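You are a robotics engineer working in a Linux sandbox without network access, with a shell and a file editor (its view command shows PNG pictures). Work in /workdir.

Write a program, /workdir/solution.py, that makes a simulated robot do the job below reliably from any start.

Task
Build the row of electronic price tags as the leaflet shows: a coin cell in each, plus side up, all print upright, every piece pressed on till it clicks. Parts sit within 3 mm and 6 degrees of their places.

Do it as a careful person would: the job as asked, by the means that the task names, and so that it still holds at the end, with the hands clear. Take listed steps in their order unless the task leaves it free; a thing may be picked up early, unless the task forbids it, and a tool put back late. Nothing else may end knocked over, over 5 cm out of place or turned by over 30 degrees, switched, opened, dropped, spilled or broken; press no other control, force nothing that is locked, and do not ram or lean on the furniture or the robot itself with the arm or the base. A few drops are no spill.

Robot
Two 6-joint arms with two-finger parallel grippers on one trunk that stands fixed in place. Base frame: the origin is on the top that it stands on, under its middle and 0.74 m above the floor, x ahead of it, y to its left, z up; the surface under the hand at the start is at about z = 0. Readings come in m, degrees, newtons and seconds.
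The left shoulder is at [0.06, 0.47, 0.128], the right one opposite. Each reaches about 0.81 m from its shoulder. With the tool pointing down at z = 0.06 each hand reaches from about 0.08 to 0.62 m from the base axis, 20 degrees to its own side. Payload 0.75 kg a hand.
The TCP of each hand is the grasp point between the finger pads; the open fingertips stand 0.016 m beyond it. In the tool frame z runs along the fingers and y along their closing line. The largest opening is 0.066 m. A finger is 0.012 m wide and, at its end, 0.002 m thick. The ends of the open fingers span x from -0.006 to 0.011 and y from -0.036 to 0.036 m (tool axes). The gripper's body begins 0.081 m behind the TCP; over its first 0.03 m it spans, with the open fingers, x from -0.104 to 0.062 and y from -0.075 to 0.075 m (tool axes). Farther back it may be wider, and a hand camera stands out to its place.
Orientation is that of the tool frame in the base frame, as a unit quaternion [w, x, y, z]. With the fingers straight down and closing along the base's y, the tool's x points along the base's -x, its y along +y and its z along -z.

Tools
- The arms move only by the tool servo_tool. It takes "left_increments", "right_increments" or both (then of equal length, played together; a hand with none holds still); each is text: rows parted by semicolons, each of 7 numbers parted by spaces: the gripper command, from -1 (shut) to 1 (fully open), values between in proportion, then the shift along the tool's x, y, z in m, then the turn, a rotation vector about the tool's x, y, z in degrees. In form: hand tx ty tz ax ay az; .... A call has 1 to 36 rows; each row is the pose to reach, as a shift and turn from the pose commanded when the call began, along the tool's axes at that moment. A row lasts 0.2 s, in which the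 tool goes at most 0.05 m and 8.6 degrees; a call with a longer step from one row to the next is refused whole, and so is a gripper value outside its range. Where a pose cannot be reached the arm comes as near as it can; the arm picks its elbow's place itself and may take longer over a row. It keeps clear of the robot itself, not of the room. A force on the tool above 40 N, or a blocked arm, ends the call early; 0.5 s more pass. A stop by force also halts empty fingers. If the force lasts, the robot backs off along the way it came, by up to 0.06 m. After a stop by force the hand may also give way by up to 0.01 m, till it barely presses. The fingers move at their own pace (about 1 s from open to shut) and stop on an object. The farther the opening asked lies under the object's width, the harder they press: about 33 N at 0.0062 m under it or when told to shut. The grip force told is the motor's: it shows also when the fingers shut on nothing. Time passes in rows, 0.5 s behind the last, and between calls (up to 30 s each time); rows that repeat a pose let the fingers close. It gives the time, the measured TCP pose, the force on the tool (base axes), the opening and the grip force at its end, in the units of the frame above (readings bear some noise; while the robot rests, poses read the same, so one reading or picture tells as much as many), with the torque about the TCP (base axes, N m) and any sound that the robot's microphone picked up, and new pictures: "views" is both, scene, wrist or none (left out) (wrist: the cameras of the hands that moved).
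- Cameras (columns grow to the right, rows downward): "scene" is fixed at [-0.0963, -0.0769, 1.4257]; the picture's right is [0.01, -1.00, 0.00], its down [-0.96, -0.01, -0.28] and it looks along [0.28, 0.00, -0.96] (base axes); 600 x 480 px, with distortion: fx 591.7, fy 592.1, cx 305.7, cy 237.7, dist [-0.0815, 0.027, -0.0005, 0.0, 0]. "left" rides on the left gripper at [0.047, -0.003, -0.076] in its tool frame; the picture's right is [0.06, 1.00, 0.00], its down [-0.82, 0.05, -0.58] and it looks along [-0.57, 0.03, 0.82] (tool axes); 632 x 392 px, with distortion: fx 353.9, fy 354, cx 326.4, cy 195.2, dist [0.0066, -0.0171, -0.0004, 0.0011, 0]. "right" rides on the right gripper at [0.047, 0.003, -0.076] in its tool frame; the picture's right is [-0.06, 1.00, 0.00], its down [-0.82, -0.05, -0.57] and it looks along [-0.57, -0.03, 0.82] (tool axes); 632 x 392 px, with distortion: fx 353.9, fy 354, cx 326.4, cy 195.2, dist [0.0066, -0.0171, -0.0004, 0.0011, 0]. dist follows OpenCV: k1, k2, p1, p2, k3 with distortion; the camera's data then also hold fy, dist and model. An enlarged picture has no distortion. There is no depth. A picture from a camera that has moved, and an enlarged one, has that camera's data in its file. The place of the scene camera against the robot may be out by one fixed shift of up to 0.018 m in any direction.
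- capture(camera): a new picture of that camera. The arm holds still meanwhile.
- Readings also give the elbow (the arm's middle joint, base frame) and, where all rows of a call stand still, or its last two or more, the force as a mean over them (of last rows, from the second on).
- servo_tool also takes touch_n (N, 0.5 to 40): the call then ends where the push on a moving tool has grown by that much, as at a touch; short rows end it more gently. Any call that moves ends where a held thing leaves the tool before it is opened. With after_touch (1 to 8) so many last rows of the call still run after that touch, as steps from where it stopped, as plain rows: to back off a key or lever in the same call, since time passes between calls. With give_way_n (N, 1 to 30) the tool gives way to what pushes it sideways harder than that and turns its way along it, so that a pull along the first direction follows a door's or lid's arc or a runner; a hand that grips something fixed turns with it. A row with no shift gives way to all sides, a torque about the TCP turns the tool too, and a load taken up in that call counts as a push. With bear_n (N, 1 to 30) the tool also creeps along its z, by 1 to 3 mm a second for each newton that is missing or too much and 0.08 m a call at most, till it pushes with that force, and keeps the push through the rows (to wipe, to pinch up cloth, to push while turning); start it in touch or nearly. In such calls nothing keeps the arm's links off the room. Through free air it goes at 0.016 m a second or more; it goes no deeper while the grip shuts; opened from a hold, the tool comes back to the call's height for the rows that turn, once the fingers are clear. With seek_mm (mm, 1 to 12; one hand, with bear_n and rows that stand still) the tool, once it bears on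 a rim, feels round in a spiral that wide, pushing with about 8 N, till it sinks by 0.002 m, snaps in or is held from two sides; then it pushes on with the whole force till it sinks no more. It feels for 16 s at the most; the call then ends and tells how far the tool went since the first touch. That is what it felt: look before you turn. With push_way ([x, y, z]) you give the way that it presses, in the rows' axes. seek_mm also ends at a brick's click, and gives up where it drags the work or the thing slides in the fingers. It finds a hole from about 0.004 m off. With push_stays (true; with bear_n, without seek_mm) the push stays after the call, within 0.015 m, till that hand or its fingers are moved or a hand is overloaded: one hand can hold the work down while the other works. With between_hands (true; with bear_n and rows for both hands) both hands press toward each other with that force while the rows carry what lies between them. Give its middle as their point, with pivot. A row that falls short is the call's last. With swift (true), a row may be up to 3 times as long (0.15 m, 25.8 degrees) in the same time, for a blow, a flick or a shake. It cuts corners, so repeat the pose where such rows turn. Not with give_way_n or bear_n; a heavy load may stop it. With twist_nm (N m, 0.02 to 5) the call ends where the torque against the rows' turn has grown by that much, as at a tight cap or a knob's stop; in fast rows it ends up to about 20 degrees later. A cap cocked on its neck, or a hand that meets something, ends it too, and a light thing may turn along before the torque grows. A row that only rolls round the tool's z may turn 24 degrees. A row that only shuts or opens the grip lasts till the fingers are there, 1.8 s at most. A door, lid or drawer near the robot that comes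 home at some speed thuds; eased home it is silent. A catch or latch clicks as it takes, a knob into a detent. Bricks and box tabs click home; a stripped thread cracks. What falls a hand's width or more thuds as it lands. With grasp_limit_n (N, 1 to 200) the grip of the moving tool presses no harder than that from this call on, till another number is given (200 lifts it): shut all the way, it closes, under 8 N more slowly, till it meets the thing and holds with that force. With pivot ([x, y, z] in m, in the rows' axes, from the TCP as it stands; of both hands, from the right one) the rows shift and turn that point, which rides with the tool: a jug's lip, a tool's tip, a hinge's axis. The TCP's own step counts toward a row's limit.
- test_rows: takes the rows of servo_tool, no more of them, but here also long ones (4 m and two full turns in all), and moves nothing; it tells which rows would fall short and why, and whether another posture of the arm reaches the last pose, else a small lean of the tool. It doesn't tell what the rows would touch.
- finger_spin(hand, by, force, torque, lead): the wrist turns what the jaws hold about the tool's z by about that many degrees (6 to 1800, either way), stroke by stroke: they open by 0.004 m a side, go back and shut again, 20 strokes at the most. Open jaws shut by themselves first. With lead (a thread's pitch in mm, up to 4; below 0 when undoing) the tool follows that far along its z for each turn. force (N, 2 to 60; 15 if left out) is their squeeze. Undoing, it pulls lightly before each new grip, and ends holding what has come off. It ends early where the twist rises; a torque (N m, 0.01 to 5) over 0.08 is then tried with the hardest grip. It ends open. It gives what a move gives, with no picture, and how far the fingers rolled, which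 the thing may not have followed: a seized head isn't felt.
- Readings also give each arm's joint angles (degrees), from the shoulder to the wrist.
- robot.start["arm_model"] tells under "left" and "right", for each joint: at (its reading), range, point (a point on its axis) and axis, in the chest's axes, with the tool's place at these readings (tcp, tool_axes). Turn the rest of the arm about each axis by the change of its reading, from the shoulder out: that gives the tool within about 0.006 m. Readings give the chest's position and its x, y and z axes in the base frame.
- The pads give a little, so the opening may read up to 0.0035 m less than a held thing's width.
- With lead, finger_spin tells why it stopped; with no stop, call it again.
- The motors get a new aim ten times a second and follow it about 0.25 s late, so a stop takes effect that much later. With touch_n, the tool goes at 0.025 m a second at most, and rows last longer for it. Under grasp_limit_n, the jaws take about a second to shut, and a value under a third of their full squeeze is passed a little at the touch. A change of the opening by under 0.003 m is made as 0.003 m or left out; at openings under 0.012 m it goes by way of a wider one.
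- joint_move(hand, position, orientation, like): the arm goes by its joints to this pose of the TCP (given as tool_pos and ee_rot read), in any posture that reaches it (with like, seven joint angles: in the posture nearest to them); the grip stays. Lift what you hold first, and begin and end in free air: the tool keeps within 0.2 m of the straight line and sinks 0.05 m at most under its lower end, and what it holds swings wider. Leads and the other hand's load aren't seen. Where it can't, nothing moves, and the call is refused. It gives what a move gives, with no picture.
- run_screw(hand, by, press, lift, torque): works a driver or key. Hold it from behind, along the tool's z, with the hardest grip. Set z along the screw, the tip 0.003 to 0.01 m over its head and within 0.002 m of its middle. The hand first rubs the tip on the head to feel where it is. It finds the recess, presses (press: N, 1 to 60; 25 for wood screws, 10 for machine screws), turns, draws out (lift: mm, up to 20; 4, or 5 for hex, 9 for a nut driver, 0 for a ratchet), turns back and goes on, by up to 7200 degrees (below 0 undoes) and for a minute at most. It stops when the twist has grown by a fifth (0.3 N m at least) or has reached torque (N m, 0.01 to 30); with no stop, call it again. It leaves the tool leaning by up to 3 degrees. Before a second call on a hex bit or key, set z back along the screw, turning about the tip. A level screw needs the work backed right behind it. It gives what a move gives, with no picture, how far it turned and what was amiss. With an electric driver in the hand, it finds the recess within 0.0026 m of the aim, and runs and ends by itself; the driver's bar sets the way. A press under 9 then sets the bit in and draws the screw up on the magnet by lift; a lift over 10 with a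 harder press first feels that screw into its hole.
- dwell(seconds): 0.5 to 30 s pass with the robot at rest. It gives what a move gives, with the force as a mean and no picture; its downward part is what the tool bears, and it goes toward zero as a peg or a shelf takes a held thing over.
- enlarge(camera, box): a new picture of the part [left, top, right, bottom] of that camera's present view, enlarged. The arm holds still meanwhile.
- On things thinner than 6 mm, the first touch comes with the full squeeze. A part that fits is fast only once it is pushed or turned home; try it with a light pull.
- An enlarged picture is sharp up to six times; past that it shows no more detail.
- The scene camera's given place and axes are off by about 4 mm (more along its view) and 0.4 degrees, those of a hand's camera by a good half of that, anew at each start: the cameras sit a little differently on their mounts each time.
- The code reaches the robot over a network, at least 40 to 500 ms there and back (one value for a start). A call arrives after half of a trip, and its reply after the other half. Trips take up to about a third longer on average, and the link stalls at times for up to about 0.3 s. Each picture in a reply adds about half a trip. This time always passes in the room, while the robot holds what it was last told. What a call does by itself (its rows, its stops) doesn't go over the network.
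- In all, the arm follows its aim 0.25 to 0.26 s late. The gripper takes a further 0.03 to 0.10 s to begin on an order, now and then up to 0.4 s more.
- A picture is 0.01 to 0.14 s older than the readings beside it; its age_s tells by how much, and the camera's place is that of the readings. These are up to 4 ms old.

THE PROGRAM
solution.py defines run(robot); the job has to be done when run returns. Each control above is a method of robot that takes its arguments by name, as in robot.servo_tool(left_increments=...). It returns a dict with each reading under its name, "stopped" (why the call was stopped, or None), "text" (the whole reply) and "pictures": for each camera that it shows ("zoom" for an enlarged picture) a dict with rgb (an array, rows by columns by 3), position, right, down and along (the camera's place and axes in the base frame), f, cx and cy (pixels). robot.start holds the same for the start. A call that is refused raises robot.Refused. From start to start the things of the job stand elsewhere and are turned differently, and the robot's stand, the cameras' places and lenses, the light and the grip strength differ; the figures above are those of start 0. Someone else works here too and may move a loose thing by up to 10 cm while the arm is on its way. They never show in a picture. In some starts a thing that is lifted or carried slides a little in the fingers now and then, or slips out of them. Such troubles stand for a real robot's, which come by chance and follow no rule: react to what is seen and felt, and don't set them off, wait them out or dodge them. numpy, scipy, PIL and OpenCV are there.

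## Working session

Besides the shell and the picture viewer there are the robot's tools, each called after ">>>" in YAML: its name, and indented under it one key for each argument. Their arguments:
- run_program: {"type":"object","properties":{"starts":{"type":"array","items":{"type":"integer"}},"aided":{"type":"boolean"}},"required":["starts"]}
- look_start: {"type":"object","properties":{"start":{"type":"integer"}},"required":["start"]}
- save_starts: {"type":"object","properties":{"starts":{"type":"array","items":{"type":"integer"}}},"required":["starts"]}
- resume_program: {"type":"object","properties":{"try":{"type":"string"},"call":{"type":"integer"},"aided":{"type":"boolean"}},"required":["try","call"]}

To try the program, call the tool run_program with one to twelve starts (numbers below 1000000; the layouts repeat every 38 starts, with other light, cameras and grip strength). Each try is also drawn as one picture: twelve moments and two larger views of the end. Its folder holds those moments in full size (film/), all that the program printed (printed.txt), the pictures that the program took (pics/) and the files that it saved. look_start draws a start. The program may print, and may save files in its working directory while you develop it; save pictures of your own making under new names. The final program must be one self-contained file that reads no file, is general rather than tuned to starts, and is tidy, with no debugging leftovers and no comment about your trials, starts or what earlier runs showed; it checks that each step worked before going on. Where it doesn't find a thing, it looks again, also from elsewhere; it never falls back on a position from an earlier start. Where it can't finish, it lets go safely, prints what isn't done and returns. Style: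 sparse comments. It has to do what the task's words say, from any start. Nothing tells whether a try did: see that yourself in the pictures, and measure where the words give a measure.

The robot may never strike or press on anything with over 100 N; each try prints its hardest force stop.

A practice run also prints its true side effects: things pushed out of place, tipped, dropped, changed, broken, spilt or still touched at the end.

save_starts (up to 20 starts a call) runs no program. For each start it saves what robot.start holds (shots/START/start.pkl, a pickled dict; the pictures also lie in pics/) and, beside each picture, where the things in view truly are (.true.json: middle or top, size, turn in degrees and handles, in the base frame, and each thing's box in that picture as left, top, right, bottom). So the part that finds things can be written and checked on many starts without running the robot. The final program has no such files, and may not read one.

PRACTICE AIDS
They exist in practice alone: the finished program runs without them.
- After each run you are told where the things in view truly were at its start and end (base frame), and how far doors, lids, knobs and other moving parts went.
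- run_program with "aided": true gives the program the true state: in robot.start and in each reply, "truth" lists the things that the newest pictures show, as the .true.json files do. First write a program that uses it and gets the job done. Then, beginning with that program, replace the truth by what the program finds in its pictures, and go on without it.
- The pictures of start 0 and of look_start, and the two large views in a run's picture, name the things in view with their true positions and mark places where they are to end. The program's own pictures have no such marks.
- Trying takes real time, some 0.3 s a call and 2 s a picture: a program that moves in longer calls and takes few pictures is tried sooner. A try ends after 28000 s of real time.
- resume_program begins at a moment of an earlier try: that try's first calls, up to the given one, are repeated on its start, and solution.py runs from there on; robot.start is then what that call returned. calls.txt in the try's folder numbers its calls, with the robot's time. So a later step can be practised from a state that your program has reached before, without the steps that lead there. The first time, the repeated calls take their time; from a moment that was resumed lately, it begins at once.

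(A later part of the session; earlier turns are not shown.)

>>> run_program:
  starts: [118,126,127,128,129,130,131,132,133,134,135,136]
  aided: true

```text
start 118: the program ran to its end; ended at 959 s after 520 calls; force stops 0; side effects: none; picture: runs/036_start118/film.png
truly, at the start (base frame, m): tag rail middle [0.346, -0.031, 0.007], turned 89.0 degrees; coin cell middle [0.262, 0.07, 0.016], turned -92.0 degrees; coin cell middle [0.26, 0.02, 0.016], turned -92.0 degrees; coin cell middle [0.259, -0.03, 0.016], turned -92.0 degrees; coin cell middle [0.257, -0.08, 0.016], turned -92.0 degrees; end stop middle [0.228, 0.353, 0.008], turned 179.0 degrees; tag back middle [0.193, 0.195, 0.006], turned -86.0 degrees; noodle sauce tag front middle [0.428, -0.181, 0.006], turned -159.0 degrees; tag back middle [0.414, 0.318, 0.006], turned 116.0 degrees; pickled greens tag front middle [0.23, -0.279, 0.005], turned 6.0 degrees; sale flag middle [0.456, 0.003, 0.008], turned 39.0 degrees; tag back middle [0.261, 0.487, 0.006], turned -48.0 degrees; stock powder tag front middle [0.306, -0.45, 0.005], turned 97.0 degrees; tag back middle [0.422, 0.183, 0.007], turned -71.0 degrees; table salt tag front middle [0.228, -0.171, 0.005], turned 98.0 degrees; end stop middle [0.422, -0.345, 0.008], turned -174.0 degrees
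truly, at the end (base frame, m): tag rail middle [0.341, -0.035, 0.007], turned 90.0 degrees; end stop middle [0.343, 0.15, 0.015], turned 90.0 degrees; tag back middle [0.341, -0.092, 0.013], turned -91.0 degrees; noodle sauce tag front middle [0.342, 0.1, 0.021], turned -90.0 degrees; tag back middle [0.342, 0.022, 0.013], turned -90.0 degrees; pickled greens tag front middle [0.342, 0.022, 0.021], turned -90.0 degrees; sale flag middle [0.341, -0.035, 0.015], turned -91.0 degrees; tag back middle [0.341, -0.17, 0.013], turned -91.0 degrees; stock powder tag front middle [0.341, -0.092, 0.021], turned -91.0 degrees; tag back middle [0.342, 0.1, 0.013], turned -90.0 degrees; table salt tag front middle [0.341, -0.17, 0.021], turned -91.0 degrees; end stop middle [0.34, -0.22, 0.015], turned -92.0 degrees; price tag leaflet middle [0.618, 0.252, 0.133], turned -85.0 degrees

start 126: the program ran to its end; ended at 938 s after 553 calls; force stops 0; side effects: none; picture: runs/036_start126/film.png
truly, at the start (base frame, m): tag rail middle [0.23, -0.04, 0.007], turned -91.0 degrees; coin cell middle [0.12, 0.098, 0.016], turned -95.0 degrees; coin cell middle [0.116, 0.048, 0.016], turned -95.0 degrees; coin cell middle [0.111, -0.002, 0.016], turned -95.0 degrees; coin cell middle [0.107, -0.051, 0.016], turned -95.0 degrees; end stop middle [0.031, 0.179, 0.008], turned 98.0 degrees; tag back middle [0.29, 0.248, 0.006], turned 41.0 degrees; noodle sauce tag front middle [0.219, -0.349, 0.005], turned -131.0 degrees; tag back middle [0.014, 0.276, 0.006], turned 130.0 degrees; pickled greens tag front middle [0.336, -0.529, 0.005], turned -24.0 degrees; sale flag middle [0.215, -0.48, 0.008], turned -33.0 degrees; tag back middle [0.174, 0.241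, 0.006], turned -76.0 degrees; stock powder tag front middle [0.089, -0.203, 0.005], turned 172.0 degrees; table salt tag front middle [0.008, -0.304, 0.005], turned -145.0 degrees; end stop middle [0.323, -0.209, 0.008], turned 116.0 degrees; rubber mat middle [0.23, -0.04, 0.002], turned -91.0 degrees
truly, at the end (base frame, m): tag rail middle [0.228, -0.047, 0.007], turned -92.0 degrees; end stop middle [0.235, 0.138, 0.015], turned 88.0 degrees; tag back middle [0.233, 0.088, 0.013], turned -92.0 degrees; noodle sauce tag front middle [0.233, 0.088, 0.021], turned -92.0 degrees; tag back middle [0.226, -0.104, 0.013], turned -93.0 degrees; pickled greens tag front middle [0.23, 0.01, 0.021], turned -92.0 degrees; sale flag middle [0.228, -0.047, 0.015], turned -92.0 degrees; tag back middle [0.23, 0.01, 0.013], turned -92.0 degrees; stock powder tag front middle [0.226, -0.104, 0.021], turned -92.0 degrees; tag back middle [0.224, -0.182, 0.013], turned -92.0 degrees; table salt tag front middle [0.224, -0.182, 0.021], turned -92.0 degrees; end stop middle [0.222, -0.232, 0.015], turned 88.0 degrees; price tag chart middle [0.491, -0.26, 0.133], turned -86.0 degrees; price tag leaflet middle [0.482, 0.19, 0.133], turned -93.0 degrees

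start 127: the program ran to its end; ended at 1068 s after 623 calls; force stops 0; side effects: none; picture: runs/036_start127/film.png
truly, at the start (base frame, m): tag rail middle [0.325, -0.053, 0.007], turned -87.0 degrees; coin cell middle [0.202, 0.084, 0.016], turned -104.0 degrees; coin cell middle [0.19, 0.036, 0.016], turned -104.0 degrees; coin cell middle [0.178, -0.013, 0.016], turned -104.0 degrees; coin cell middle [0.165, -0.061, 0.016], turned -104.0 degrees; end stop middle [0.168, 0.154, 0.008], turned -97.0 degrees; tag back middle [0.111, 0.312, 0.006], turned 173.0 degrees; noodle sauce tag front middle [0.24, -0.443, 0.005], turned 170.0 degrees; tag back middle [0.202, 0.408, 0.006], turned 29.0 degrees; pickled greens tag front middle [0.161, -0.267, 0.005], turned -107.0 degrees; sale flag middle [0.434, -0.059, 0.008], turned -34.0 degrees; tag back middle [0.319, 0.315, 0.006], turned 78.0 degrees; stock powder tag front middle [0.404, -0.232, 0.006], turned 100.0 degrees; tag back middle [0.418, 0.297, 0.006], turned -164.0 degrees; table salt tag front middle [0.268, -0.215, 0.006], turned 98.0 degrees; end stop middle [0.246, -0.32, 0.008], turned 91.0 degrees
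truly, at the end (base frame, m): tag rail middle [0.326, -0.042, 0.007], turned -87.0 degrees; end stop middle [0.315, 0.143, 0.015], turned 94.0 degrees; tag back middle [0.329, -0.099, 0.013], turned -87.0 degrees; noodle sauce tag front middle [0.318, 0.093, 0.021], turned -87.0 degrees; tag back middle [0.333, -0.177, 0.013], turned -87.0 degrees; pickled greens tag front middle [0.323, 0.015, 0.021], turned -87.0 degrees; sale flag middle [0.326, -0.042, 0.015], turned -87.0 degrees; tag back middle [0.323, 0.015, 0.013], turned -87.0 degrees; stock powder tag front middle [0.329, -0.099, 0.021], turned -87.0 degrees; tag back middle [0.318, 0.093, 0.013], turned -87.0 degrees; table salt tag front middle [0.333, -0.177, 0.021], turned -87.0 degrees; end stop middle [0.336, -0.227, 0.015], turned -88.0 degrees; header card middle [0.305, 0.795, 0.046], turned 0.0 degrees; price tag chart middle [0.596, -0.293, 0.133], turned -87.0 degrees; price tag leaflet middle [0.601, 0.216, 0.133], turned -94.0 degrees; shelf divider middle [0.35, 0.849, 0.032], turned 0.0 degrees

start 128: the program ran to its end; ended at 1020 s after 562 calls; force stops 0; side effects: none; picture: runs/036_start128/film.png
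truly, at the start (base frame, m): tag rail middle [0.369, -0.168, 0.007], turned -92.0 degrees; coin cell middle [0.284, 0.04, 0.016], turned -92.0 degrees; coin cell middle [0.282, -0.01, 0.016], turned -92.0 degrees; coin cell middle [0.28, -0.059, 0.016], turned -92.0 degrees; coin cell middle [0.278, -0.109, 0.016], turned -92.0 degrees; end stop middle [0.364, 0.345, 0.008], turned 143.0 degrees; tag back middle [0.387, 0.238, 0.006], turned -132.0 degrees; noodle sauce tag front middle [0.251, -0.305, 0.005], turned 123.0 degrees; tag back middle [0.438, -0.03, 0.007], turned 83.0 degrees; pickled greens tag front middle [0.151, -0.06, 0.005], turned 104.0 degrees; sale flag middle [0.24, -0.176, 0.008], turned -88.0 degrees; tag back middle [0.171, 0.292, 0.006], turned 112.0 degrees; stock powder tag front middle [0.347, -0.426, 0.005], turned 139.0 degrees; tag back middle [0.479, 0.212, 0.006], turned -86.0 degrees; table salt tag front middle [0.388, -0.574, 0.005], turned -171.0 degrees; end stop middle [0.443, -0.359, 0.008], turned -14.0 degrees
truly, at the end (base frame, m): tag rail middle [0.365, -0.174, 0.007], turned -91.0 degrees; end stop middle [0.369, 0.011, 0.015], turned 89.0 degrees; tag back middle [0.368, -0.039, 0.013], turned -92.0 degrees; noodle sauce tag front middle [0.368, -0.039, 0.021], turned -91.0 degrees; tag back middle [0.366, -0.117, 0.013], turned -91.0 degrees; pickled greens tag front middle [0.366, -0.117, 0.021], turned -91.0 degrees; sale flag middle [0.365, -0.174, 0.015], turned -91.0 degrees; tag back middle [0.362, -0.309, 0.013], turned -91.0 degrees; stock powder tag front middle [0.364, -0.231, 0.021], turned -91.0 degrees; tag back middle [0.364, -0.231, 0.013], turned -91.0 degrees; table salt tag front middle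 [0.362, -0.309, 0.021], turned -91.0 degrees; end stop middle [0.361, -0.359, 0.015], turned 88.0 degrees; price tag chart middle [0.651, -0.308, 0.133], turned -87.0 degrees

start 129: the program ran to its end; ended at 974 s after 537 calls; force stops 0; side effects: none; picture: runs/036_start129/film.png
truly, at the start (base frame, m): tag rail middle [0.362, -0.065, 0.007], turned -84.0 degrees; coin cell middle [0.223, 0.103, 0.016], turned -89.0 degrees; coin cell middle [0.224, 0.053, 0.016], turned -89.0 degrees; coin cell middle [0.225, 0.003, 0.016], turned -89.0 degrees; coin cell middle [0.226, -0.047, 0.016], turned -89.0 degrees; end stop middle [0.278, 0.247, 0.008], turned -24.0 degrees; tag back middle [0.056, 0.11, 0.006], turned -141.0 degrees; noodle sauce tag front middle [0.113, -0.04, 0.005], turned -20.0 degrees; tag back middle [0.363, 0.28, 0.006], turned -97.0 degrees; pickled greens tag front middle [0.228, -0.257, 0.005], turned 160.0 degrees; sale flag middle [0.227, -0.136, 0.008], turned -70.0 degrees; tag back middle [0.426, 0.053, 0.007], turned 4.0 degrees; stock powder tag front middle [0.198, -0.537, 0.005], turned -55.0 degrees; tag back middle [0.286, 0.405, 0.006], turned -146.0 degrees; table salt tag front middle [0.288, -0.45, 0.005], turned 60.0 degrees; end stop middle [0.128, -0.244, 0.008], turned 68.0 degrees
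truly, at the end (base frame, m): tag rail middle [0.357, -0.072, 0.007], turned -84.0 degrees; end stop middle [0.339, 0.112, 0.015], turned 97.0 degrees; tag back middle [0.363, -0.128, 0.013], turned -84.0 degrees; noodle sauce tag front middle [0.344, 0.063, 0.021], turned -84.0 degrees; tag back middle [0.344, 0.063, 0.013], turned -84.0 degrees; pickled greens tag front middle [0.352, -0.015, 0.021], turned -85.0 degrees; sale flag middle [0.357, -0.072, 0.015], turned -85.0 degrees; tag back middle [0.371, -0.206, 0.013], turned -84.0 degrees; stock powder tag front middle [0.363, -0.128, 0.021], turned -84.0 degrees; tag back middle [0.352, -0.015, 0.013], turned -84.0 degrees; table salt tag front middle [0.371, -0.206, 0.021], turned -84.0 degrees; end stop middle [0.376, -0.256, 0.015], turned 95.0 degrees; price tag chart middle [0.579, -0.315, 0.133], turned -82.0 degrees

start 130: the program ran to its end; ended at 1376 s after 642 calls; force stops 0; side effects: none; picture: runs/036_start130/film.png
truly, at the start (base frame, m): tag rail middle [0.366, -0.043, 0.007], turned -88.0 degrees; coin cell middle [0.251, 0.025, 0.016], turned -95.0 degrees; coin cell middle [0.247, -0.025, 0.016], turned -95.0 degrees; coin cell middle [0.243, -0.075, 0.016], turned -95.0 degrees; coin cell middle [0.239, -0.125, 0.016], turned -95.0 degrees; end stop middle [0.416, 0.132, 0.01], turned -162.0 degrees; tag back middle [0.197, 0.302, 0.006], turned 48.0 degrees; noodle sauce tag front middle [0.408, -0.519, 0.005], turned 156.0 degrees; tag back middle [0.224, 0.14, 0.006], turned 170.0 degrees; pickled greens tag front middle [0.474, -0.235, 0.005], turned -60.0 degrees; sale flag middle [0.442, -0.399, 0.008], turned 83.0 degrees; tag back middle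 [0.389, 0.274, 0.006], turned -140.0 degrees; stock powder tag front middle [0.176, -0.246, 0.005], turned -98.0 degrees; tag back middle [0.137, -0.055, 0.006], turned 92.0 degrees; table salt tag front middle [0.317, -0.383, 0.005], turned -106.0 degrees; end stop middle [0.489, -0.092, 0.008], turned 139.0 degrees
truly, at the end (base frame, m): tag rail middle [0.356, -0.039, 0.007], turned -86.0 degrees; end stop middle [0.343, 0.146, 0.015], turned -85.0 degrees; tag back middle [0.366, -0.174, 0.013], turned -86.0 degrees; noodle sauce tag front middle [0.347, 0.096, 0.021], turned -85.0 degrees; tag back middle [0.347, 0.096, 0.013], turned -86.0 degrees; pickled greens tag front middle [0.352, 0.018, 0.021], turned -86.0 degrees; sale flag middle [0.356, -0.039, 0.015], turned -86.0 degrees; tag back middle [0.352, 0.018, 0.013], turned -86.0 degrees; stock powder tag front middle [0.36, -0.096, 0.021], turned -86.0 degrees; tag back middle [0.36, -0.096, 0.013], turned -86.0 degrees; table salt tag front middle [0.366, -0.174, 0.021], turned -85.0 degrees; end stop middle [0.369, -0.223, 0.015], turned 95.0 degrees; price tag leaflet middle [0.564, 0.181, 0.133], turned -87.0 degrees; price tag chart middle [0.651, -0.297, 0.133], turned -87.0 degrees

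start 131: the program ran to its end; ended at 1204 s after 571 calls; force stops 0; side effects: none; picture: runs/036_start131/film.png
truly, at the start (base frame, m): tag rail middle [0.34, 0.0, 0.007], turned -90.0 degrees; coin cell middle [0.144, 0.11, 0.016], turned -58.0 degrees; coin cell middle [0.171, 0.068, 0.016], turned -58.0 degrees; coin cell middle [0.197, 0.025, 0.016], turned -58.0 degrees; coin cell middle [0.223, -0.017, 0.016], turned -58.0 degrees; end stop middle [0.428, 0.014, 0.008], turned 59.0 degrees; tag back middle [0.32, 0.395, 0.006], turned -110.0 degrees; noodle sauce tag front middle [0.105, -0.285, 0.005], turned -25.0 degrees; tag back middle [0.115, 0.272, 0.006], turned 157.0 degrees; pickled greens tag front middle [0.426, -0.275, 0.005], turned 13.0 degrees; sale flag middle [0.314, -0.442, 0.008], turned 92.0 degrees; tag back middle [0.416, 0.308, 0.006], turned -18.0 degrees; stock powder tag front middle [0.418, -0.169, 0.006], turned -54.0 degrees; tag back middle [0.236, 0.238, 0.006], turned 47.0 degrees; table salt tag front middle [0.119, -0.125, 0.005], turned 154.0 degrees; end stop middle [0.197, -0.402, 0.008], turned -150.0 degrees
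truly, at the end (base frame, m): tag rail middle [0.34, 0.007, 0.007], turned -90.0 degrees; end stop middle [0.339, 0.192, 0.015], turned 89.0 degrees; tag back middle [0.34, 0.142, 0.013], turned -90.0 degrees; noodle sauce tag front middle [0.34, 0.142, 0.021], turned -90.0 degrees; tag back middle [0.341, -0.05, 0.013], turned -90.0 degrees; pickled greens tag front middle [0.34, 0.064, 0.021], turned -90.0 degrees; sale flag middle [0.34, 0.007, 0.015], turned -89.0 degrees; tag back middle [0.341, -0.128, 0.013], turned -90.0 degrees; stock powder tag front middle [0.341, -0.05, 0.021], turned -90.0 degrees; tag back middle [0.34, 0.064, 0.013], turned -90.0 degrees; table salt tag front middle [0.341, -0.128, 0.021], turned -89.0 degrees; end stop middle [0.341, -0.178, 0.015], turned -90.0 degrees; price tag leaflet middle [0.581, 0.276, 0.133], turned -91.0 degrees

start 132: the program ran to its end; ended at 1119 s after 580 calls; force stops 0; side effects: none; picture: runs/036_start132/film.png
truly, at the start (base frame, m): tag rail middle [0.352, -0.008, 0.007], turned -90.0 degrees; coin cell middle [0.25, 0.064, 0.016], turned -93.0 degrees; coin cell middle [0.248, 0.014, 0.016], turned -93.0 degrees; coin cell middle [0.245, -0.036, 0.016], turned -93.0 degrees; coin cell middle [0.243, -0.086, 0.016], turned -93.0 degrees; end stop middle [0.058, 0.281, 0.008], turned 45.0 degrees; tag back middle [0.268, 0.35, 0.006], turned 83.0 degrees; noodle sauce tag front middle [0.128, -0.21, 0.005], turned -53.0 degrees; tag back middle [0.153, 0.179, 0.006], turned 159.0 degrees; pickled greens tag front middle [0.163, -0.005, 0.005], turned 130.0 degrees; sale flag middle [0.457, -0.113, 0.008], turned 101.0 degrees; tag back middle [0.412,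 0.326, 0.006], turned -167.0 degrees; stock powder tag front middle [0.324, -0.311, 0.005], turned 144.0 degrees; tag back middle [0.418, 0.161, 0.007], turned 73.0 degrees; table salt tag front middle [0.438, -0.369, 0.005], turned 157.0 degrees; end stop middle [0.415, 0.089, 0.01], turned -67.0 degrees
truly, at the end (base frame, m): tag rail middle [0.337, -0.023, 0.007], turned -90.0 degrees; end stop middle [0.336, 0.162, 0.015], turned 90.0 degrees; tag back middle [0.337, -0.08, 0.013], turned -90.0 degrees; noodle sauce tag front middle [0.336, 0.112, 0.021], turned -90.0 degrees; tag back middle [0.336, 0.112, 0.013], turned -90.0 degrees; pickled greens tag front middle [0.336, 0.034, 0.021], turned -90.0 degrees; sale flag middle [0.337, -0.023, 0.015], turned -90.0 degrees; tag back middle [0.336, 0.034, 0.013], turned -90.0 degrees; stock powder tag front middle [0.337, -0.08, 0.021], turned -90.0 degrees; tag back middle [0.338, -0.158, 0.013], turned -90.0 degrees; table salt tag front middle [0.338, -0.158, 0.021], turned -90.0 degrees; end stop middle [0.338, -0.208, 0.015], turned 90.0 degrees; price tag leaflet middle [0.587, 0.261, 0.133], turned -94.0 degrees

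start 133: the program ran to its end; ended at 1065 s after 557 calls; force stops 0; side effects: none; picture: runs/036_start133/film.png
truly, at the start (base frame, m): tag rail middle [0.455, 0.02, 0.006], turned 79.0 degrees; coin cell middle [0.241, 0.11, 0.016], turned -84.0 degrees; coin cell middle [0.246, 0.061, 0.016], turned -84.0 degrees; coin cell middle [0.252, 0.011, 0.016], turned -84.0 degrees; coin cell middle [0.257, -0.039, 0.016], turned -84.0 degrees; tag back middle [0.281, 0.21, 0.006], turned 47.0 degrees; noodle sauce tag front middle [0.343, -0.131, 0.007], turned -86.0 degrees; tag back middle [0.356, 0.368, 0.006], turned -153.0 degrees; pickled greens tag front middle [0.298, -0.466, 0.005], turned 59.0 degrees; sale flag middle [0.449, -0.373, 0.008], turned 91.0 degrees; tag back middle [0.205, 0.304, 0.006], turned -177.0 degrees; stock powder tag front middle [0.287, -0.217, 0.005], turned 19.0 degrees; tag back middle [0.467, 0.294, 0.006], turned -7.0 degrees; table salt tag front middle [0.309, -0.372, 0.005], turned -91.0 degrees; end stop middle [0.224, -0.338, 0.008], turned -38.0 degrees; cell stand middle [0.249, 0.036, 0.007], turned -84.0 degrees
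truly, at the end (base frame, m): tag rail middle [0.457, 0.019, 0.006], turned 76.0 degrees; end stop middle [0.503, 0.198, 0.013], turned 76.0 degrees; tag back middle [0.49, 0.15, 0.011], turned -104.0 degrees; noodle sauce tag front middle [0.491, 0.15, 0.019], turned -104.0 degrees; tag back middle [0.425, -0.112, 0.014], turned -104.0 degrees; pickled greens tag front middle [0.472, 0.074, 0.02], turned -104.0 degrees; sale flag middle [0.458, 0.019, 0.015], turned -103.0 degrees; tag back middle [0.444, -0.037, 0.013], turned -103.0 degrees; stock powder tag front middle [0.444, -0.037, 0.021], turned -104.0 degrees; tag back middle [0.472, 0.074, 0.012], turned -105.0 degrees; table salt tag front middle [0.425, -0.112, 0.022], turned -104.0 degrees; end stop middle [0.413, -0.161, 0.017], turned 77.0 degrees

start 134: the program ran to its end; ended at 1092 s after 572 calls; force stops 0; side effects: none; picture: runs/036_start134/film.png
truly, at the start (base frame, m): tag rail middle [0.477, 0.048, 0.004], turned 88.0 degrees; coin cell middle [0.27, 0.075, 0.016], turned -90.0 degrees; coin cell middle [0.27, 0.025, 0.016], turned -90.0 degrees; coin cell middle [0.27, -0.025, 0.016], turned -90.0 degrees; coin cell middle [0.27, -0.075, 0.016], turned -90.0 degrees; end stop middle [0.164, -0.01, 0.008], turned -166.0 degrees; tag back middle [0.306, 0.365, 0.006], turned -94.0 degrees; noodle sauce tag front middle [0.245, -0.191, 0.005], turned -164.0 degrees; tag back middle [0.291, 0.501, 0.006], turned 40.0 degrees; pickled greens tag front middle [0.254, -0.473, 0.005], turned 123.0 degrees; sale flag middle [0.083, -0.271, 0.008], turned -151.0 degrees; tag back middle [0.26, 0.175, 0.006], turned -59.0 degrees; stock powder tag front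 middle [0.435, -0.38, 0.005], turned 155.0 degrees; tag back middle [0.4, 0.391, 0.006], turned -97.0 degrees; table salt tag front middle [0.427, -0.295, 0.005], turned -30.0 degrees; end stop middle [0.315, 0.072, 0.01], turned -6.0 degrees
truly, at the end (base frame, m): tag rail middle [0.471, 0.039, 0.004], turned 88.0 degrees; end stop middle [0.477, 0.224, 0.012], turned 90.0 degrees; tag back middle [0.473, 0.096, 0.01], turned -92.0 degrees; noodle sauce tag front middle [0.475, 0.174, 0.018], turned -92.0 degrees; tag back middle [0.468, -0.096, 0.01], turned -92.0 degrees; pickled greens tag front middle [0.473, 0.096, 0.018], turned -91.0 degrees; sale flag middle [0.471, 0.039, 0.012], turned -93.0 degrees; tag back middle [0.475, 0.174, 0.01], turned -91.0 degrees; stock powder tag front middle [0.47, -0.018, 0.018], turned -91.0 degrees; tag back middle [0.47, -0.018, 0.01], turned -92.0 degrees; table salt tag front middle [0.468, -0.096, 0.018], turned -92.0 degrees; end stop middle [0.466, -0.146, 0.012], turned 89.0 degrees; header card middle [0.355, 0.845, 0.046], turned 0.0 degrees; price tag chart middle [0.645, -0.27, 0.133], turned -87.0 degrees

start 135: the program ran to its end; ended at 983 s after 529 calls; force stops 0; side effects: none; picture: runs/036_start135/film.png
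truly, at the start (base frame, m): tag rail middle [0.34, 0.0, 0.007], turned -90.0 degrees; coin cell middle [0.208, 0.082, 0.016], turned -85.0 degrees; coin cell middle [0.212, 0.032, 0.016], turned -85.0 degrees; coin cell middle [0.216, -0.018, 0.016], turned -85.0 degrees; coin cell middle [0.22, -0.067, 0.016], turned -85.0 degrees; end stop middle [0.279, 0.063, 0.01], turned 146.0 degrees; tag back middle [0.412, 0.21, 0.007], turned 116.0 degrees; noodle sauce tag front middle [0.26, -0.217, 0.006], turned 155.0 degrees; tag back middle [0.189, 0.194, 0.006], turned 60.0 degrees; pickled greens tag front middle [0.332, -0.352, 0.005], turned 131.0 degrees; sale flag middle [0.455, -0.164, 0.008], turned -51.0 degrees; tag back middle [0.331, 0.298, 0.006], turned -115.0 degrees; stock powder tag front middle [0.227, -0.45, 0.005], turned -35.0 degrees; tag back middle [0.298, 0.429, 0.006], turned -160.0 degrees; table salt tag front middle [0.151, -0.323, 0.005], turned -158.0 degrees; end stop middle [0.161, -0.188, 0.008], turned 95.0 degrees
truly, at the end (base frame, m): tag rail middle [0.339, -0.003, 0.007], turned -90.0 degrees; end stop middle [0.338, 0.182, 0.015], turned -90.0 degrees; tag back middle [0.34, -0.138, 0.013], turned -90.0 degrees; noodle sauce tag front middle [0.338, 0.132, 0.021], turned -90.0 degrees; tag back middle [0.338, 0.132, 0.013], turned -89.0 degrees; pickled greens tag front middle [0.339, 0.054, 0.021], turned -90.0 degrees; sale flag middle [0.339, -0.003, 0.015], turned -89.0 degrees; tag back middle [0.339, 0.054, 0.013], turned -90.0 degrees; stock powder tag front middle [0.34, -0.06, 0.021], turned -89.0 degrees; tag back middle [0.34, -0.06, 0.013], turned -90.0 degrees; table salt tag front middle [0.34, -0.138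, 0.021], turned -90.0 degrees; end stop middle [0.341, -0.188, 0.015], turned -90.0 degrees; price tag leaflet middle [0.593, 0.262, 0.133], turned -93.0 degrees; price tag chart middle [0.61, -0.254, 0.133], turned -89.0 degrees

start 136: the program ran to its end; ended at 1105 s after 635 calls; force stops 0; side effects: none; picture: runs/036_start136/film.png
truly, at the start (base frame, m): tag rail middle [0.473, -0.072, 0.006], turned 88.0 degrees; coin cell middle [0.291, -0.047, 0.016], turned -97.0 degrees; coin cell middle [0.285, -0.097, 0.016], turned -97.0 degrees; coin cell middle [0.278, -0.146, 0.016], turned -97.0 degrees; coin cell middle [0.272, -0.196, 0.016], turned -97.0 degrees; end stop middle [0.46, 0.383, 0.008], turned 171.0 degrees; tag back middle [0.152, 0.261, 0.006], turned 179.0 degrees; noodle sauce tag front middle [0.369, -0.5, 0.005], turned -170.0 degrees; tag back middle [0.293, 0.234, 0.006], turned 48.0 degrees; pickled greens tag front middle [0.443, -0.346, 0.005], turned 170.0 degrees; sale flag middle [0.274, -0.472, 0.008], turned -105.0 degrees; tag back middle [0.317, 0.367, 0.006], turned -119.0 degrees; stock powder tag front middle [0.298, -0.364, 0.005], turned -4.0 degrees; tag back middle [0.426, 0.265, 0.006], turned -162.0 degrees; table salt tag front middle [0.188, -0.268, 0.005], turned -134.0 degrees; end stop middle [0.27, 0.057, 0.008], turned -116.0 degrees
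truly, at the end (base frame, m): tag rail middle [0.479, -0.077, 0.005], turned 89.0 degrees; end stop middle [0.475, -0.262, 0.014], turned -92.0 degrees; tag back middle [0.481, -0.02, 0.011], turned -91.0 degrees; noodle sauce tag front middle [0.483, 0.058, 0.019], turned -92.0 degrees; tag back middle [0.476, -0.212, 0.012], turned -92.0 degrees; pickled greens tag front middle [0.482, -0.02, 0.019], turned -91.0 degrees; sale flag middle [0.48, -0.077, 0.014], turned -92.0 degrees; tag back middle [0.478, -0.134, 0.011], turned -92.0 degrees; stock powder tag front middle [0.479, -0.134, 0.019], turned -91.0 degrees; tag back middle [0.483, 0.058, 0.011], turned -92.0 degrees; table salt tag front middle [0.477, -0.212, 0.019], turned -92.0 degrees; end stop middle [0.484, 0.108, 0.014], turned 89.0 degrees; price tag chart middle [0.623, -0.27, 0.133], turned -89.0 degrees; cell stand middle [0.281, -0.122, 0.007], turned -97.0 degrees
```

```bash
cd /workdir/dev; python3 sm.py 36 2>&1 | cut -c1-420; cat t33.py; python3 t33.py $(cd ../runs; ls -d 036*) 2>&1 | tail -30
```

```text
036_start118 518 calls: 58:ba 3/1/3 90:ba 4/1/2 119:ba 3/1/2 R 171:ba 3/1/2 209:ce 6/1/0 (-1.0 1.1 0 y 0 t 0) 236:ce 3/1/0 (1.0 -0.2 0 y 0 t 0) 264:ce 3/1/0 (1.0 -0.2 0 y 0 t 0) 297:ce 5/1/0 (-0.0 -0.6 0 y 1 t 0) 324:re 4/1/2 350:bl 3/1/3 376:or 3/1/2 435:gr 4/1/2 465:fl 5/1/1 
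  471 M a part lies otherwise than it seemed 492:st 3/1/2 516:st 3/1/1
036_start126 551 calls: 64:ba 4/1/2 94:ba 3/1/3 123:ba 3/1/2 R 169:ba 3/1/1 225:ce 6/4/0 (1.0 -0.4 0 y 1 t 0) 255:ce 3/1/0 (0.0 0.6 0 y 0 t 0) 283:ce 3/1/0 (-0.1 -0.1 0 y 0 t 0) 320:ce 6/1/0 (1.0 1.3 0 y 1 t 0) 344:gr 3/1/3 367:re 3/1/1 R 411:or 3/1/2 R 454:bl 3/1/1 495:fl 3/3/3 522:st 3/1/4 549:st 3/1/3
036_start127 621 calls: 71:ba 5/1/3 101:ba 3/1/3 R 151:ba 3/1/1 R 200:ba 3/1/2 229:ce 3/1/0 (1.1 0.6 0 y 0 t 0) 259:ce 4/1/0 (0.3 1.6 0 y 0 t 0) 286:ce 3/1/0 (-0.1 -0.4 0 y 1 t 0) 314:ce 3/1/0 (0.8 -0.3 0 y 0 t 0) 340:re 4/1/1 366:bl 3/1/4 394:gr 3/1/2 R 444:or 4/1/2 
  537 M a flag part didn't go home 571:fl 4/1/2 594:st 3/1/1 619:st 3/1/1
036_start128 560 calls: 58:ba 4/1/1 90:ba 4/1/1 R 149:ba 5/1/3 R 222:ba 7/1/4 257:ce 5/1/0 (0.0 0.0 0 y 0 t 0) 302:ce 9/1/0 (1.0 0.0 0 y 2 t 0) 332:ce 4/1/0 (1.0 0.0 0 y 1 t 0) 365:ce 4/1/0 (0.0 0.0 0 y 0 t 0) 391:or 4/1/2 421:gr 5/1/1 449:re 4/1/2 473:bl 3/1/1 504:fl 5/1/2 529:st 3/1/2 558:st 3/1/2
036_start129 535 calls: 65:ba 3/1/3 97:ba 3/1/3 R 148:ba 3/1/1 R 200:ba 3/1/2 250:ce 8/2/0 (-0.4 0.3 0 y 1 t 0) 277:ce 3/1/0 (0.6 -0.9 0 y 1 t 0) 310:ce 5/1/0 (0.2 -0.7 0 y -1 t 0) 344:ce 5/1/0 (0.2 0.3 0 y 0 t 0) 371:or 4/1/3 398:gr 3/1/3 422:bl 3/1/2 458:re 5/1/4 483:fl 3/1/3 507:st 3/1/1 533:st 3/1/3
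036_start130 640 calls: 60:ba 3/1/2 90:ba 3/1/2 122:ba 4/1/2 R 175:ba 3/1/3 207:ce 3/1/0 (1.0 0.8 0 y 0 t 0) 246:ce 7/1/0 (-0.0 -0.8 0 y 1 t 0) 273:ce 3/1/0 (-1.0 -0.8 0 y 0 t 0) R 324:ce 3/1/0 (1.0 -0.5 0 y 2 t 0) 348:re 3/1/2 381:bl 3/2/4 410:gr 4/1/3 444:or 5/1/3 468:fl 3/1/1 
  570 M a stop part didn't go home 605:st 4/1/2 638:st 5/1/3
036_start131 569 calls: 61:ba 3/1/2 91:ba 3/1/3 121:ba 3/1/3 R 172:ba 4/1/1 219:ce 7/2/0 (0.0 0.0 0 y -1 t 0) 252:ce 5/1/0 (0.0 -1.0 0 y -1 t 0) 289:ce 3/2/0 (1.0 0.0 0 y 0 t 0) 334:ce 8/1/0 (-1.0 0.0 0 y 0 t 0) 360:bl 4/1/1 386:re 3/1/1 R 
  392 M a part lies otherwise than it seemed R 434:gr 3/1/1 R 488:or 5/1/1 513:fl 3/1/2 537:st 3/1/2 567:st 4/1/3
036_start132 578 calls: 62:ba 3/1/3 90:ba 3/1/1 119:ba 3/1/2 R 176:ba 4/1/2 208:ce 4/1/0 (0.0 1.0 0 y 0 t 0) 235:ce 3/1/0 (-0.0 -1.1 0 y 0 t 0) 266:ce 4/1/0 (-1.0 -1.0 0 y 0 t 0) 296:ce 4/1/0 (0.0 0.0 0 y 2 t 0) 320:gr 3/1/3 346:re 3/1/2 375:bl 3/1/2 R 433:or 7/1/4 502:fl 3/8/3 527:st 3/1/2 R 576:st 3/1/4
036_start133 555 calls: 61:ba 3/1/2 91:ba 3/1/3 R 
  122 LOSE back [ 0.161 0.02 -0.001] 
  126 M notthere 159:ba 5/1/3 R 207:ba 3/1/1 242:ce 4/1/0 (-0.4 0.5 0 y 3 t 0) 270:ce 3/1/0 (-0.4 -0.4 0 y 2 t 0) 297:ce 3/1/0 (0.1 1.0 1 y 0 t 3) 325:ce 3/1/0 (-0.1 -0.4 3 y -1 t 3) 350:bl 3/1/1 374:re 3/1/1 408:or 6/1/1 R 461:gr 5/1/4 487:fl 3/1/2 527:st 3/3/4 553:st 3/1/2
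036_start134 572 calls: 61:ba 3/1/2 89:ba 3/1/1 117:ba 3/1/1 R 174:ba 3/2/3 206:ce 4/1/0 (0.1 -0.7 0 y -2 t 0) 234:ce 3/1/0 (-0.1 0.6 0 y 0 t 0) 261:ce 3/1/0 (0.9 0.9 0 y 0 t 0) R 291:ce 4/1/0 (0.0 -0.4 0 y 3 t 0) 318:bl 3/1/1 343:re 3/1/2 R 391:or 3/1/1 R 453:gr 5/3/2 R 504:fl 5/1/3 540:st 3/3/2 568:st 3/1/1
036_start135 527 calls: 60:ba 3/1/1 89:ba 3/1/2 121:ba 4/1/2 R 169:ba 3/1/2 201:ce 4/1/0 (-0.0 -1.0 0 y -1 t 0) 228:ce 3/1/0 (0.0 0.0 0 y 0 t 0) 274:ce 3/4/0 (-1.0 0.0 0 y -14 t 0) 304:ce 4/1/0 (0.0 1.0 0 y -1 t 0) 327:gr 3/1/1 371:re 4/2/7 395:bl 3/1/1 R 442:or 4/1/1 476:fl 5/1/1 499:st 3/1/1 525:st 3/1/2
036_start136 635 calls: 63:ba 3/1/1 R 118:ba 3/1/2 R R 166:ba 3/1/1 R R 227:ba 5/2/1 257:ce 3/1/0 (0.0 0.1 1 y -1 t 5) 284:ce 3/1/0 (-0.0 0.8 1 y -1 t 5) R 317:ce 3/2/0 (-0.0 0.8 1 y -2 t 5) R 382:ce 4/2/0 (-0.0 1.4 1 y 0 t 5) 406:bl 3/1/2 R 429:re 3/1/1 R 455:gr 3/1/2 R 510:or 6/1/2 R R 552:fl 3/1/1 586:st 4/2/1 R R 631:st 4/1/1
from lib import *
"""cells in holders: changes of yaw by truth"""
for run in sys.argv[1:]:
  last={};o=[]
  for s in steps('../runs/'+run):
    tr=s['r'].get('truth',[]);R=[t for t in tr if t['name']=='tag rail']
    if not R or 'state' not in s:continue
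    B=trueT(R[0]);B=B@HALF_TURN if B[1,0]>0 else B
    held=[t[1][:3,3] for t in s['state']['things'] if t[2]]
    for t in tr:
        p=apply(inv(B),t['centre'])/MM
        if t['name']!='coin cell' or any(norm(h-t['centre'])<.02 for h in held) or abs(p[1])>25:continue
        k=np.argmin([abs(p[0]-x) for _,x,_ in STEPS[1]]);d=p[:2]-(STEPS[1][k][1],0);y=round(wrap(t['yaw']*DEG-yaw_of(B))/DEG)
        if k not in last or abs(y-last[k][0])>2 or norm(d-last[k][1])>2.6:o.append('%d:#%d y%d%s'%(s['n'],k,y,'' if norm(d)<2.5 else ' OUT%s'%d.round()));last[k]=y,d
  print(run,' | '.join(o))
036_start118 209:#3 y0 | 236:#2 y0 | 264:#1 y0 | 297:#0 y1 | 346:#2 y3 | 355:#3 y-5 | 373:#1 y-5 | 373:#3 y-9 | 382:#0 y11 | 463:#1 y-8 | 463:#2 y0
036_start126 225:#1 y1 | 255:#2 y0 | 283:#0 y0 | 320:#3 y1 | 349:#1 y4 | 408:#1 y-2 | 408:#2 y-4 | 417:#0 y-5 | 459:#3 y-5 | 485:#0 y-10 | 485:#1 y-9 | 485:#3 y-14 | 517:#2 y-1
036_start127 229:#2 y0 | 259:#3 y0 | 286:#1 y1 | 314:#0 y0 | 391:#0 y14 | 450:#2 y3 | 470:#1 y6 | 488:#0 y11 | 488:#2 y6 | 500:#3 y3 | 592:#0 y7 | 592:#2 y9 | 617:#0 y-2 | 617:#1 y9
036_start128 257:#1 y0 | 302:#2 y2 | 332:#3 y1 | 365:#0 y0 | 419:#0 y-3 | 446:#1 y3 | 555:#1 y-4 | 555:#0 y-12
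036_start129 250:#1 y1 | 277:#3 y1 | 310:#2 y-1 | 344:#0 y0 | 450:#3 y-4 | 505:#0 y-11 | 505:#3 y4 | 505:#2 y11 | 529:#0 y-7 | 529:#1 y21
036_start130 207:#3 y0 | 246:#2 y1 | 273:#1 y0 | 324:#0 y2 | 370:#2 y-10 | 370:#1 y-3 | 376:#2 y-13 | 376:#0 y-1 | 386:#3 y14 | 406:#0 y3 | 466:#3 y28 | 466:#2 y-8 | 466:#1 y1 | 466:#0 y6 | 513:#2 y1 | 513:#0 y1 | 543:#3 y25 | 543:#0 y1 | 546:#0 y0 | 558:#0 y7 | 602:#0 y21 | 634:#2 y-5
036_start131 219:#2 y-1 | 252:#3 y-1 | 289:#0 y0 | 334:#1 y0 | 384:#3 y2 | 392:#2 y-6 | 432:#0 y-5 | 440:#1 y-13 | 483:#1 y-20 | 510:#0 y-2 | 510:#2 y-2 | 510:#3 y-8 | 510:#1 y-16
036_start132 208:#2 y0 | 235:#3 y0 | 266:#0 y0 | 266:#3 y1 | 296:#1 y2 | 316:#3 y0 | 326:#1 y-1 | 351:#0 y2 | 380:#0 y3 | 380:#1 y2 | 428:#3 y-3 | 462:#0 y-1 | 462:#2 y-3 | 462:#3 y2 | 462:#1 y5 | 465:#3 y-6 | 465:#1 y-9 | 474:#0 y3 | 474:#2 y-12 | 474:#3 y0 | 474:#1 y-6 | 486:#0 y7 | 486:#2 y-17 | 486:#3 y5 | 486:#1 y-11 | 498:#0 y-1 | 498:#2 y-8 | 498:#3 y-2 | 498:#1 y-15 | 571:#2 y-5 | 571:#1 y-12
036_start133 242:#3 y3 | 270:#1 y2 | 297:#0 y0 | 325:#2 y-1 | 355:#3 y0 | 456:#2 y2 | 519:#1 y6 | 519:#3 y8 | 522:#1 y11 | 522:#0 y3 | 550:#1 y4 | 550:#3 y15
036_start134 206:#3 y-2 | 234:#1 y0 | 261:#0 y0 | 291:#2 y3 | 316:#1 y3 | 316:#2 y10 | 450:#0 y-15 | 450:#2 y6 | 500:#1 y8 | 500:#3 y2 | 500:#0 y1 | 500:#2 y-5 | 528:#1 y-7 | 528:#0 y-5 | 537:#2 y-1 | 566:#3 y6
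036_start135 201:#3 y-1 | 228:#2 y0 | 274:#1 y-14 | 304:#0 y-1 | 352:#3 y3 | 440:#1 y-18 | 440:#2 y-5 | 474:#2 y4 | 497:#3 y0 | 497:#2 y-5 | 497:#0 y10 | 522:#0 y11
036_start136 257:#3 y-1 | 284:#2 y-1 | 317:#1 y-2 | 382:#0 y0 | 427:#3 y4 | 434:#2 y2 | 452:#3 y-9 | 452:#2 y-12 | 460:#1 y13 | 507:#1 y8 | 516:#0 y-5 | 550:#3 y-17 | 550:#2 y-19 | 550:#0 y-13 | 584:#1 y11 | 584:#0 y-29 | 591:#3 y-14
```

```bash
cd /workdir; ls; wc -l src/*.py; cat dev/build.sh; grep -n "trace\|TRUTH\|wrap(" src/*.py | cut -c1-170
```

```text
__pycache__
dev
pics
runs
shots
solution.py
src
start0
  103 src/a_base.py
  129 src/b_models.py
  259 src/c_fit.py
  105 src/d_belief.py
  213 src/e_arm.py
   88 src/f_room.py
  167 src/g_find.py
  241 src/h_eyes.py
  632 src/i_job.py
 1937 total
#!/bin/bash
# build.sh [extra dev files]: concatenates src into solution.py
cd /workdir; cat src/[a-z]_*.py "$@" > solution.py; python3 -m py_compile solution.py && wc -l solution.py
src/a_base.py:93:def wrap(a):
src/c_fit.py:254:    trace("   plus", round(best[0], 2))
src/g_find.py:124:            trace("      disc", centres[k].round(3), round(scores[turn, k], 2), round(tilt_of(turns[turn]) / DEG))
src/g_find.py:154:        trace("     try", kind, T[:3, 3].round(3), round(tilt_of(T) / DEG), round(fit.quality, 2), round(alike, 2), fit.count, round(tilt_of(tool @ fit.
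src/h_eyes.py:12:def trace(*words):
src/h_eyes.py:73:                trace("   lost", thing.kind, round(fit.quality, 2), fit.count)
src/h_eyes.py:77:            trace("   see", thing.kind, round(fit.quality, 2), fit.count, news[1], round(surprise))
src/h_eyes.py:84:        trace("   lost", thing.kind, round(fit.quality, 2), fit.count)
src/h_eyes.py:141:            trace("   found", kind, T[:3, 3].round(3), round(fit.merit, 2), round(surprise, 1), thing in self.things)
src/h_eyes.py:194:                trace("   located", thing.kind, T[:3, 3].round(3), round(score, 2))
src/h_eyes.py:227:        trace("LOSE", thing.kind, thing.pose[:3, 3].round(3))
src/i_job.py:186:        trace("FELT", arm.hand, thing.kind, round((z - ground) / MM, 1), (arm.mount[:3, 3] / MM).round(1))
src/i_job.py:244:            trace("pick miss", thing.kind, (miss / MM).round(1), round(turned / DEG))
src/i_job.py:266:        trace("shut", arm.gap)
src/i_job.py:275:        trace("held", offset(inv(G), thing.T))
src/i_job.py:301:        trace("TIP", spot[:3, 3].round(3), round(yaw_of(spot) / DEG), round(self.ease(arm, self.target), 2))
src/i_job.py:315:            trace("push", force, arm.reply.get(arm.hand + "_mean force"), arm.clicks, offset(arm.link.forward(q), arm.link.forward(arm.q)))
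src/i_job.py:326:        trace("  miss", thing.kind, miss, thing in found, self.rail in found, TRUTH(arm, thing, self.rail, seat))
src/i_job.py:350:            trace("CHECK", shift if shift is None else (shift / MM).round(1))
src/i_job.py:378:            trace("hover", (aim / MM).round(1), (drift / MM).round(1))
src/i_job.py:392:                trace("down", attempt, round(chance, 2))
src/i_job.py:428:        trace("PUT", thing.kind, TRUTH(arm, thing, self.rail, seat))
src/i_job.py:453:            trace("SIGN", place and (shift / MM).round(1))
src/i_job.py:511:        trace("UNCOVER", thing.kind)
src/i_job.py:523:        trace("SEATED", place[0])
src/i_job.py:573:        trace("PLAN", thing.kind, thing.pose[:3, 3].round(3), seat[0, 3], arm.hand, round(score, 2), "FACE DOWN" * thing.face_down)
src/i_job.py:578:                trace("DRAG", round(drag[0], 2), drag[1].hand, round(180 - tilt_of(drag[2]) / DEG), drag[3].round(3))
src/i_job.py:582:            trace("RELAY", round(shift[0], 2), shift[1] and shift[1].hand, shift[1] and shift[3][:3, 3])
src/i_job.py:609:                trace("MISHAP", mishap)
```

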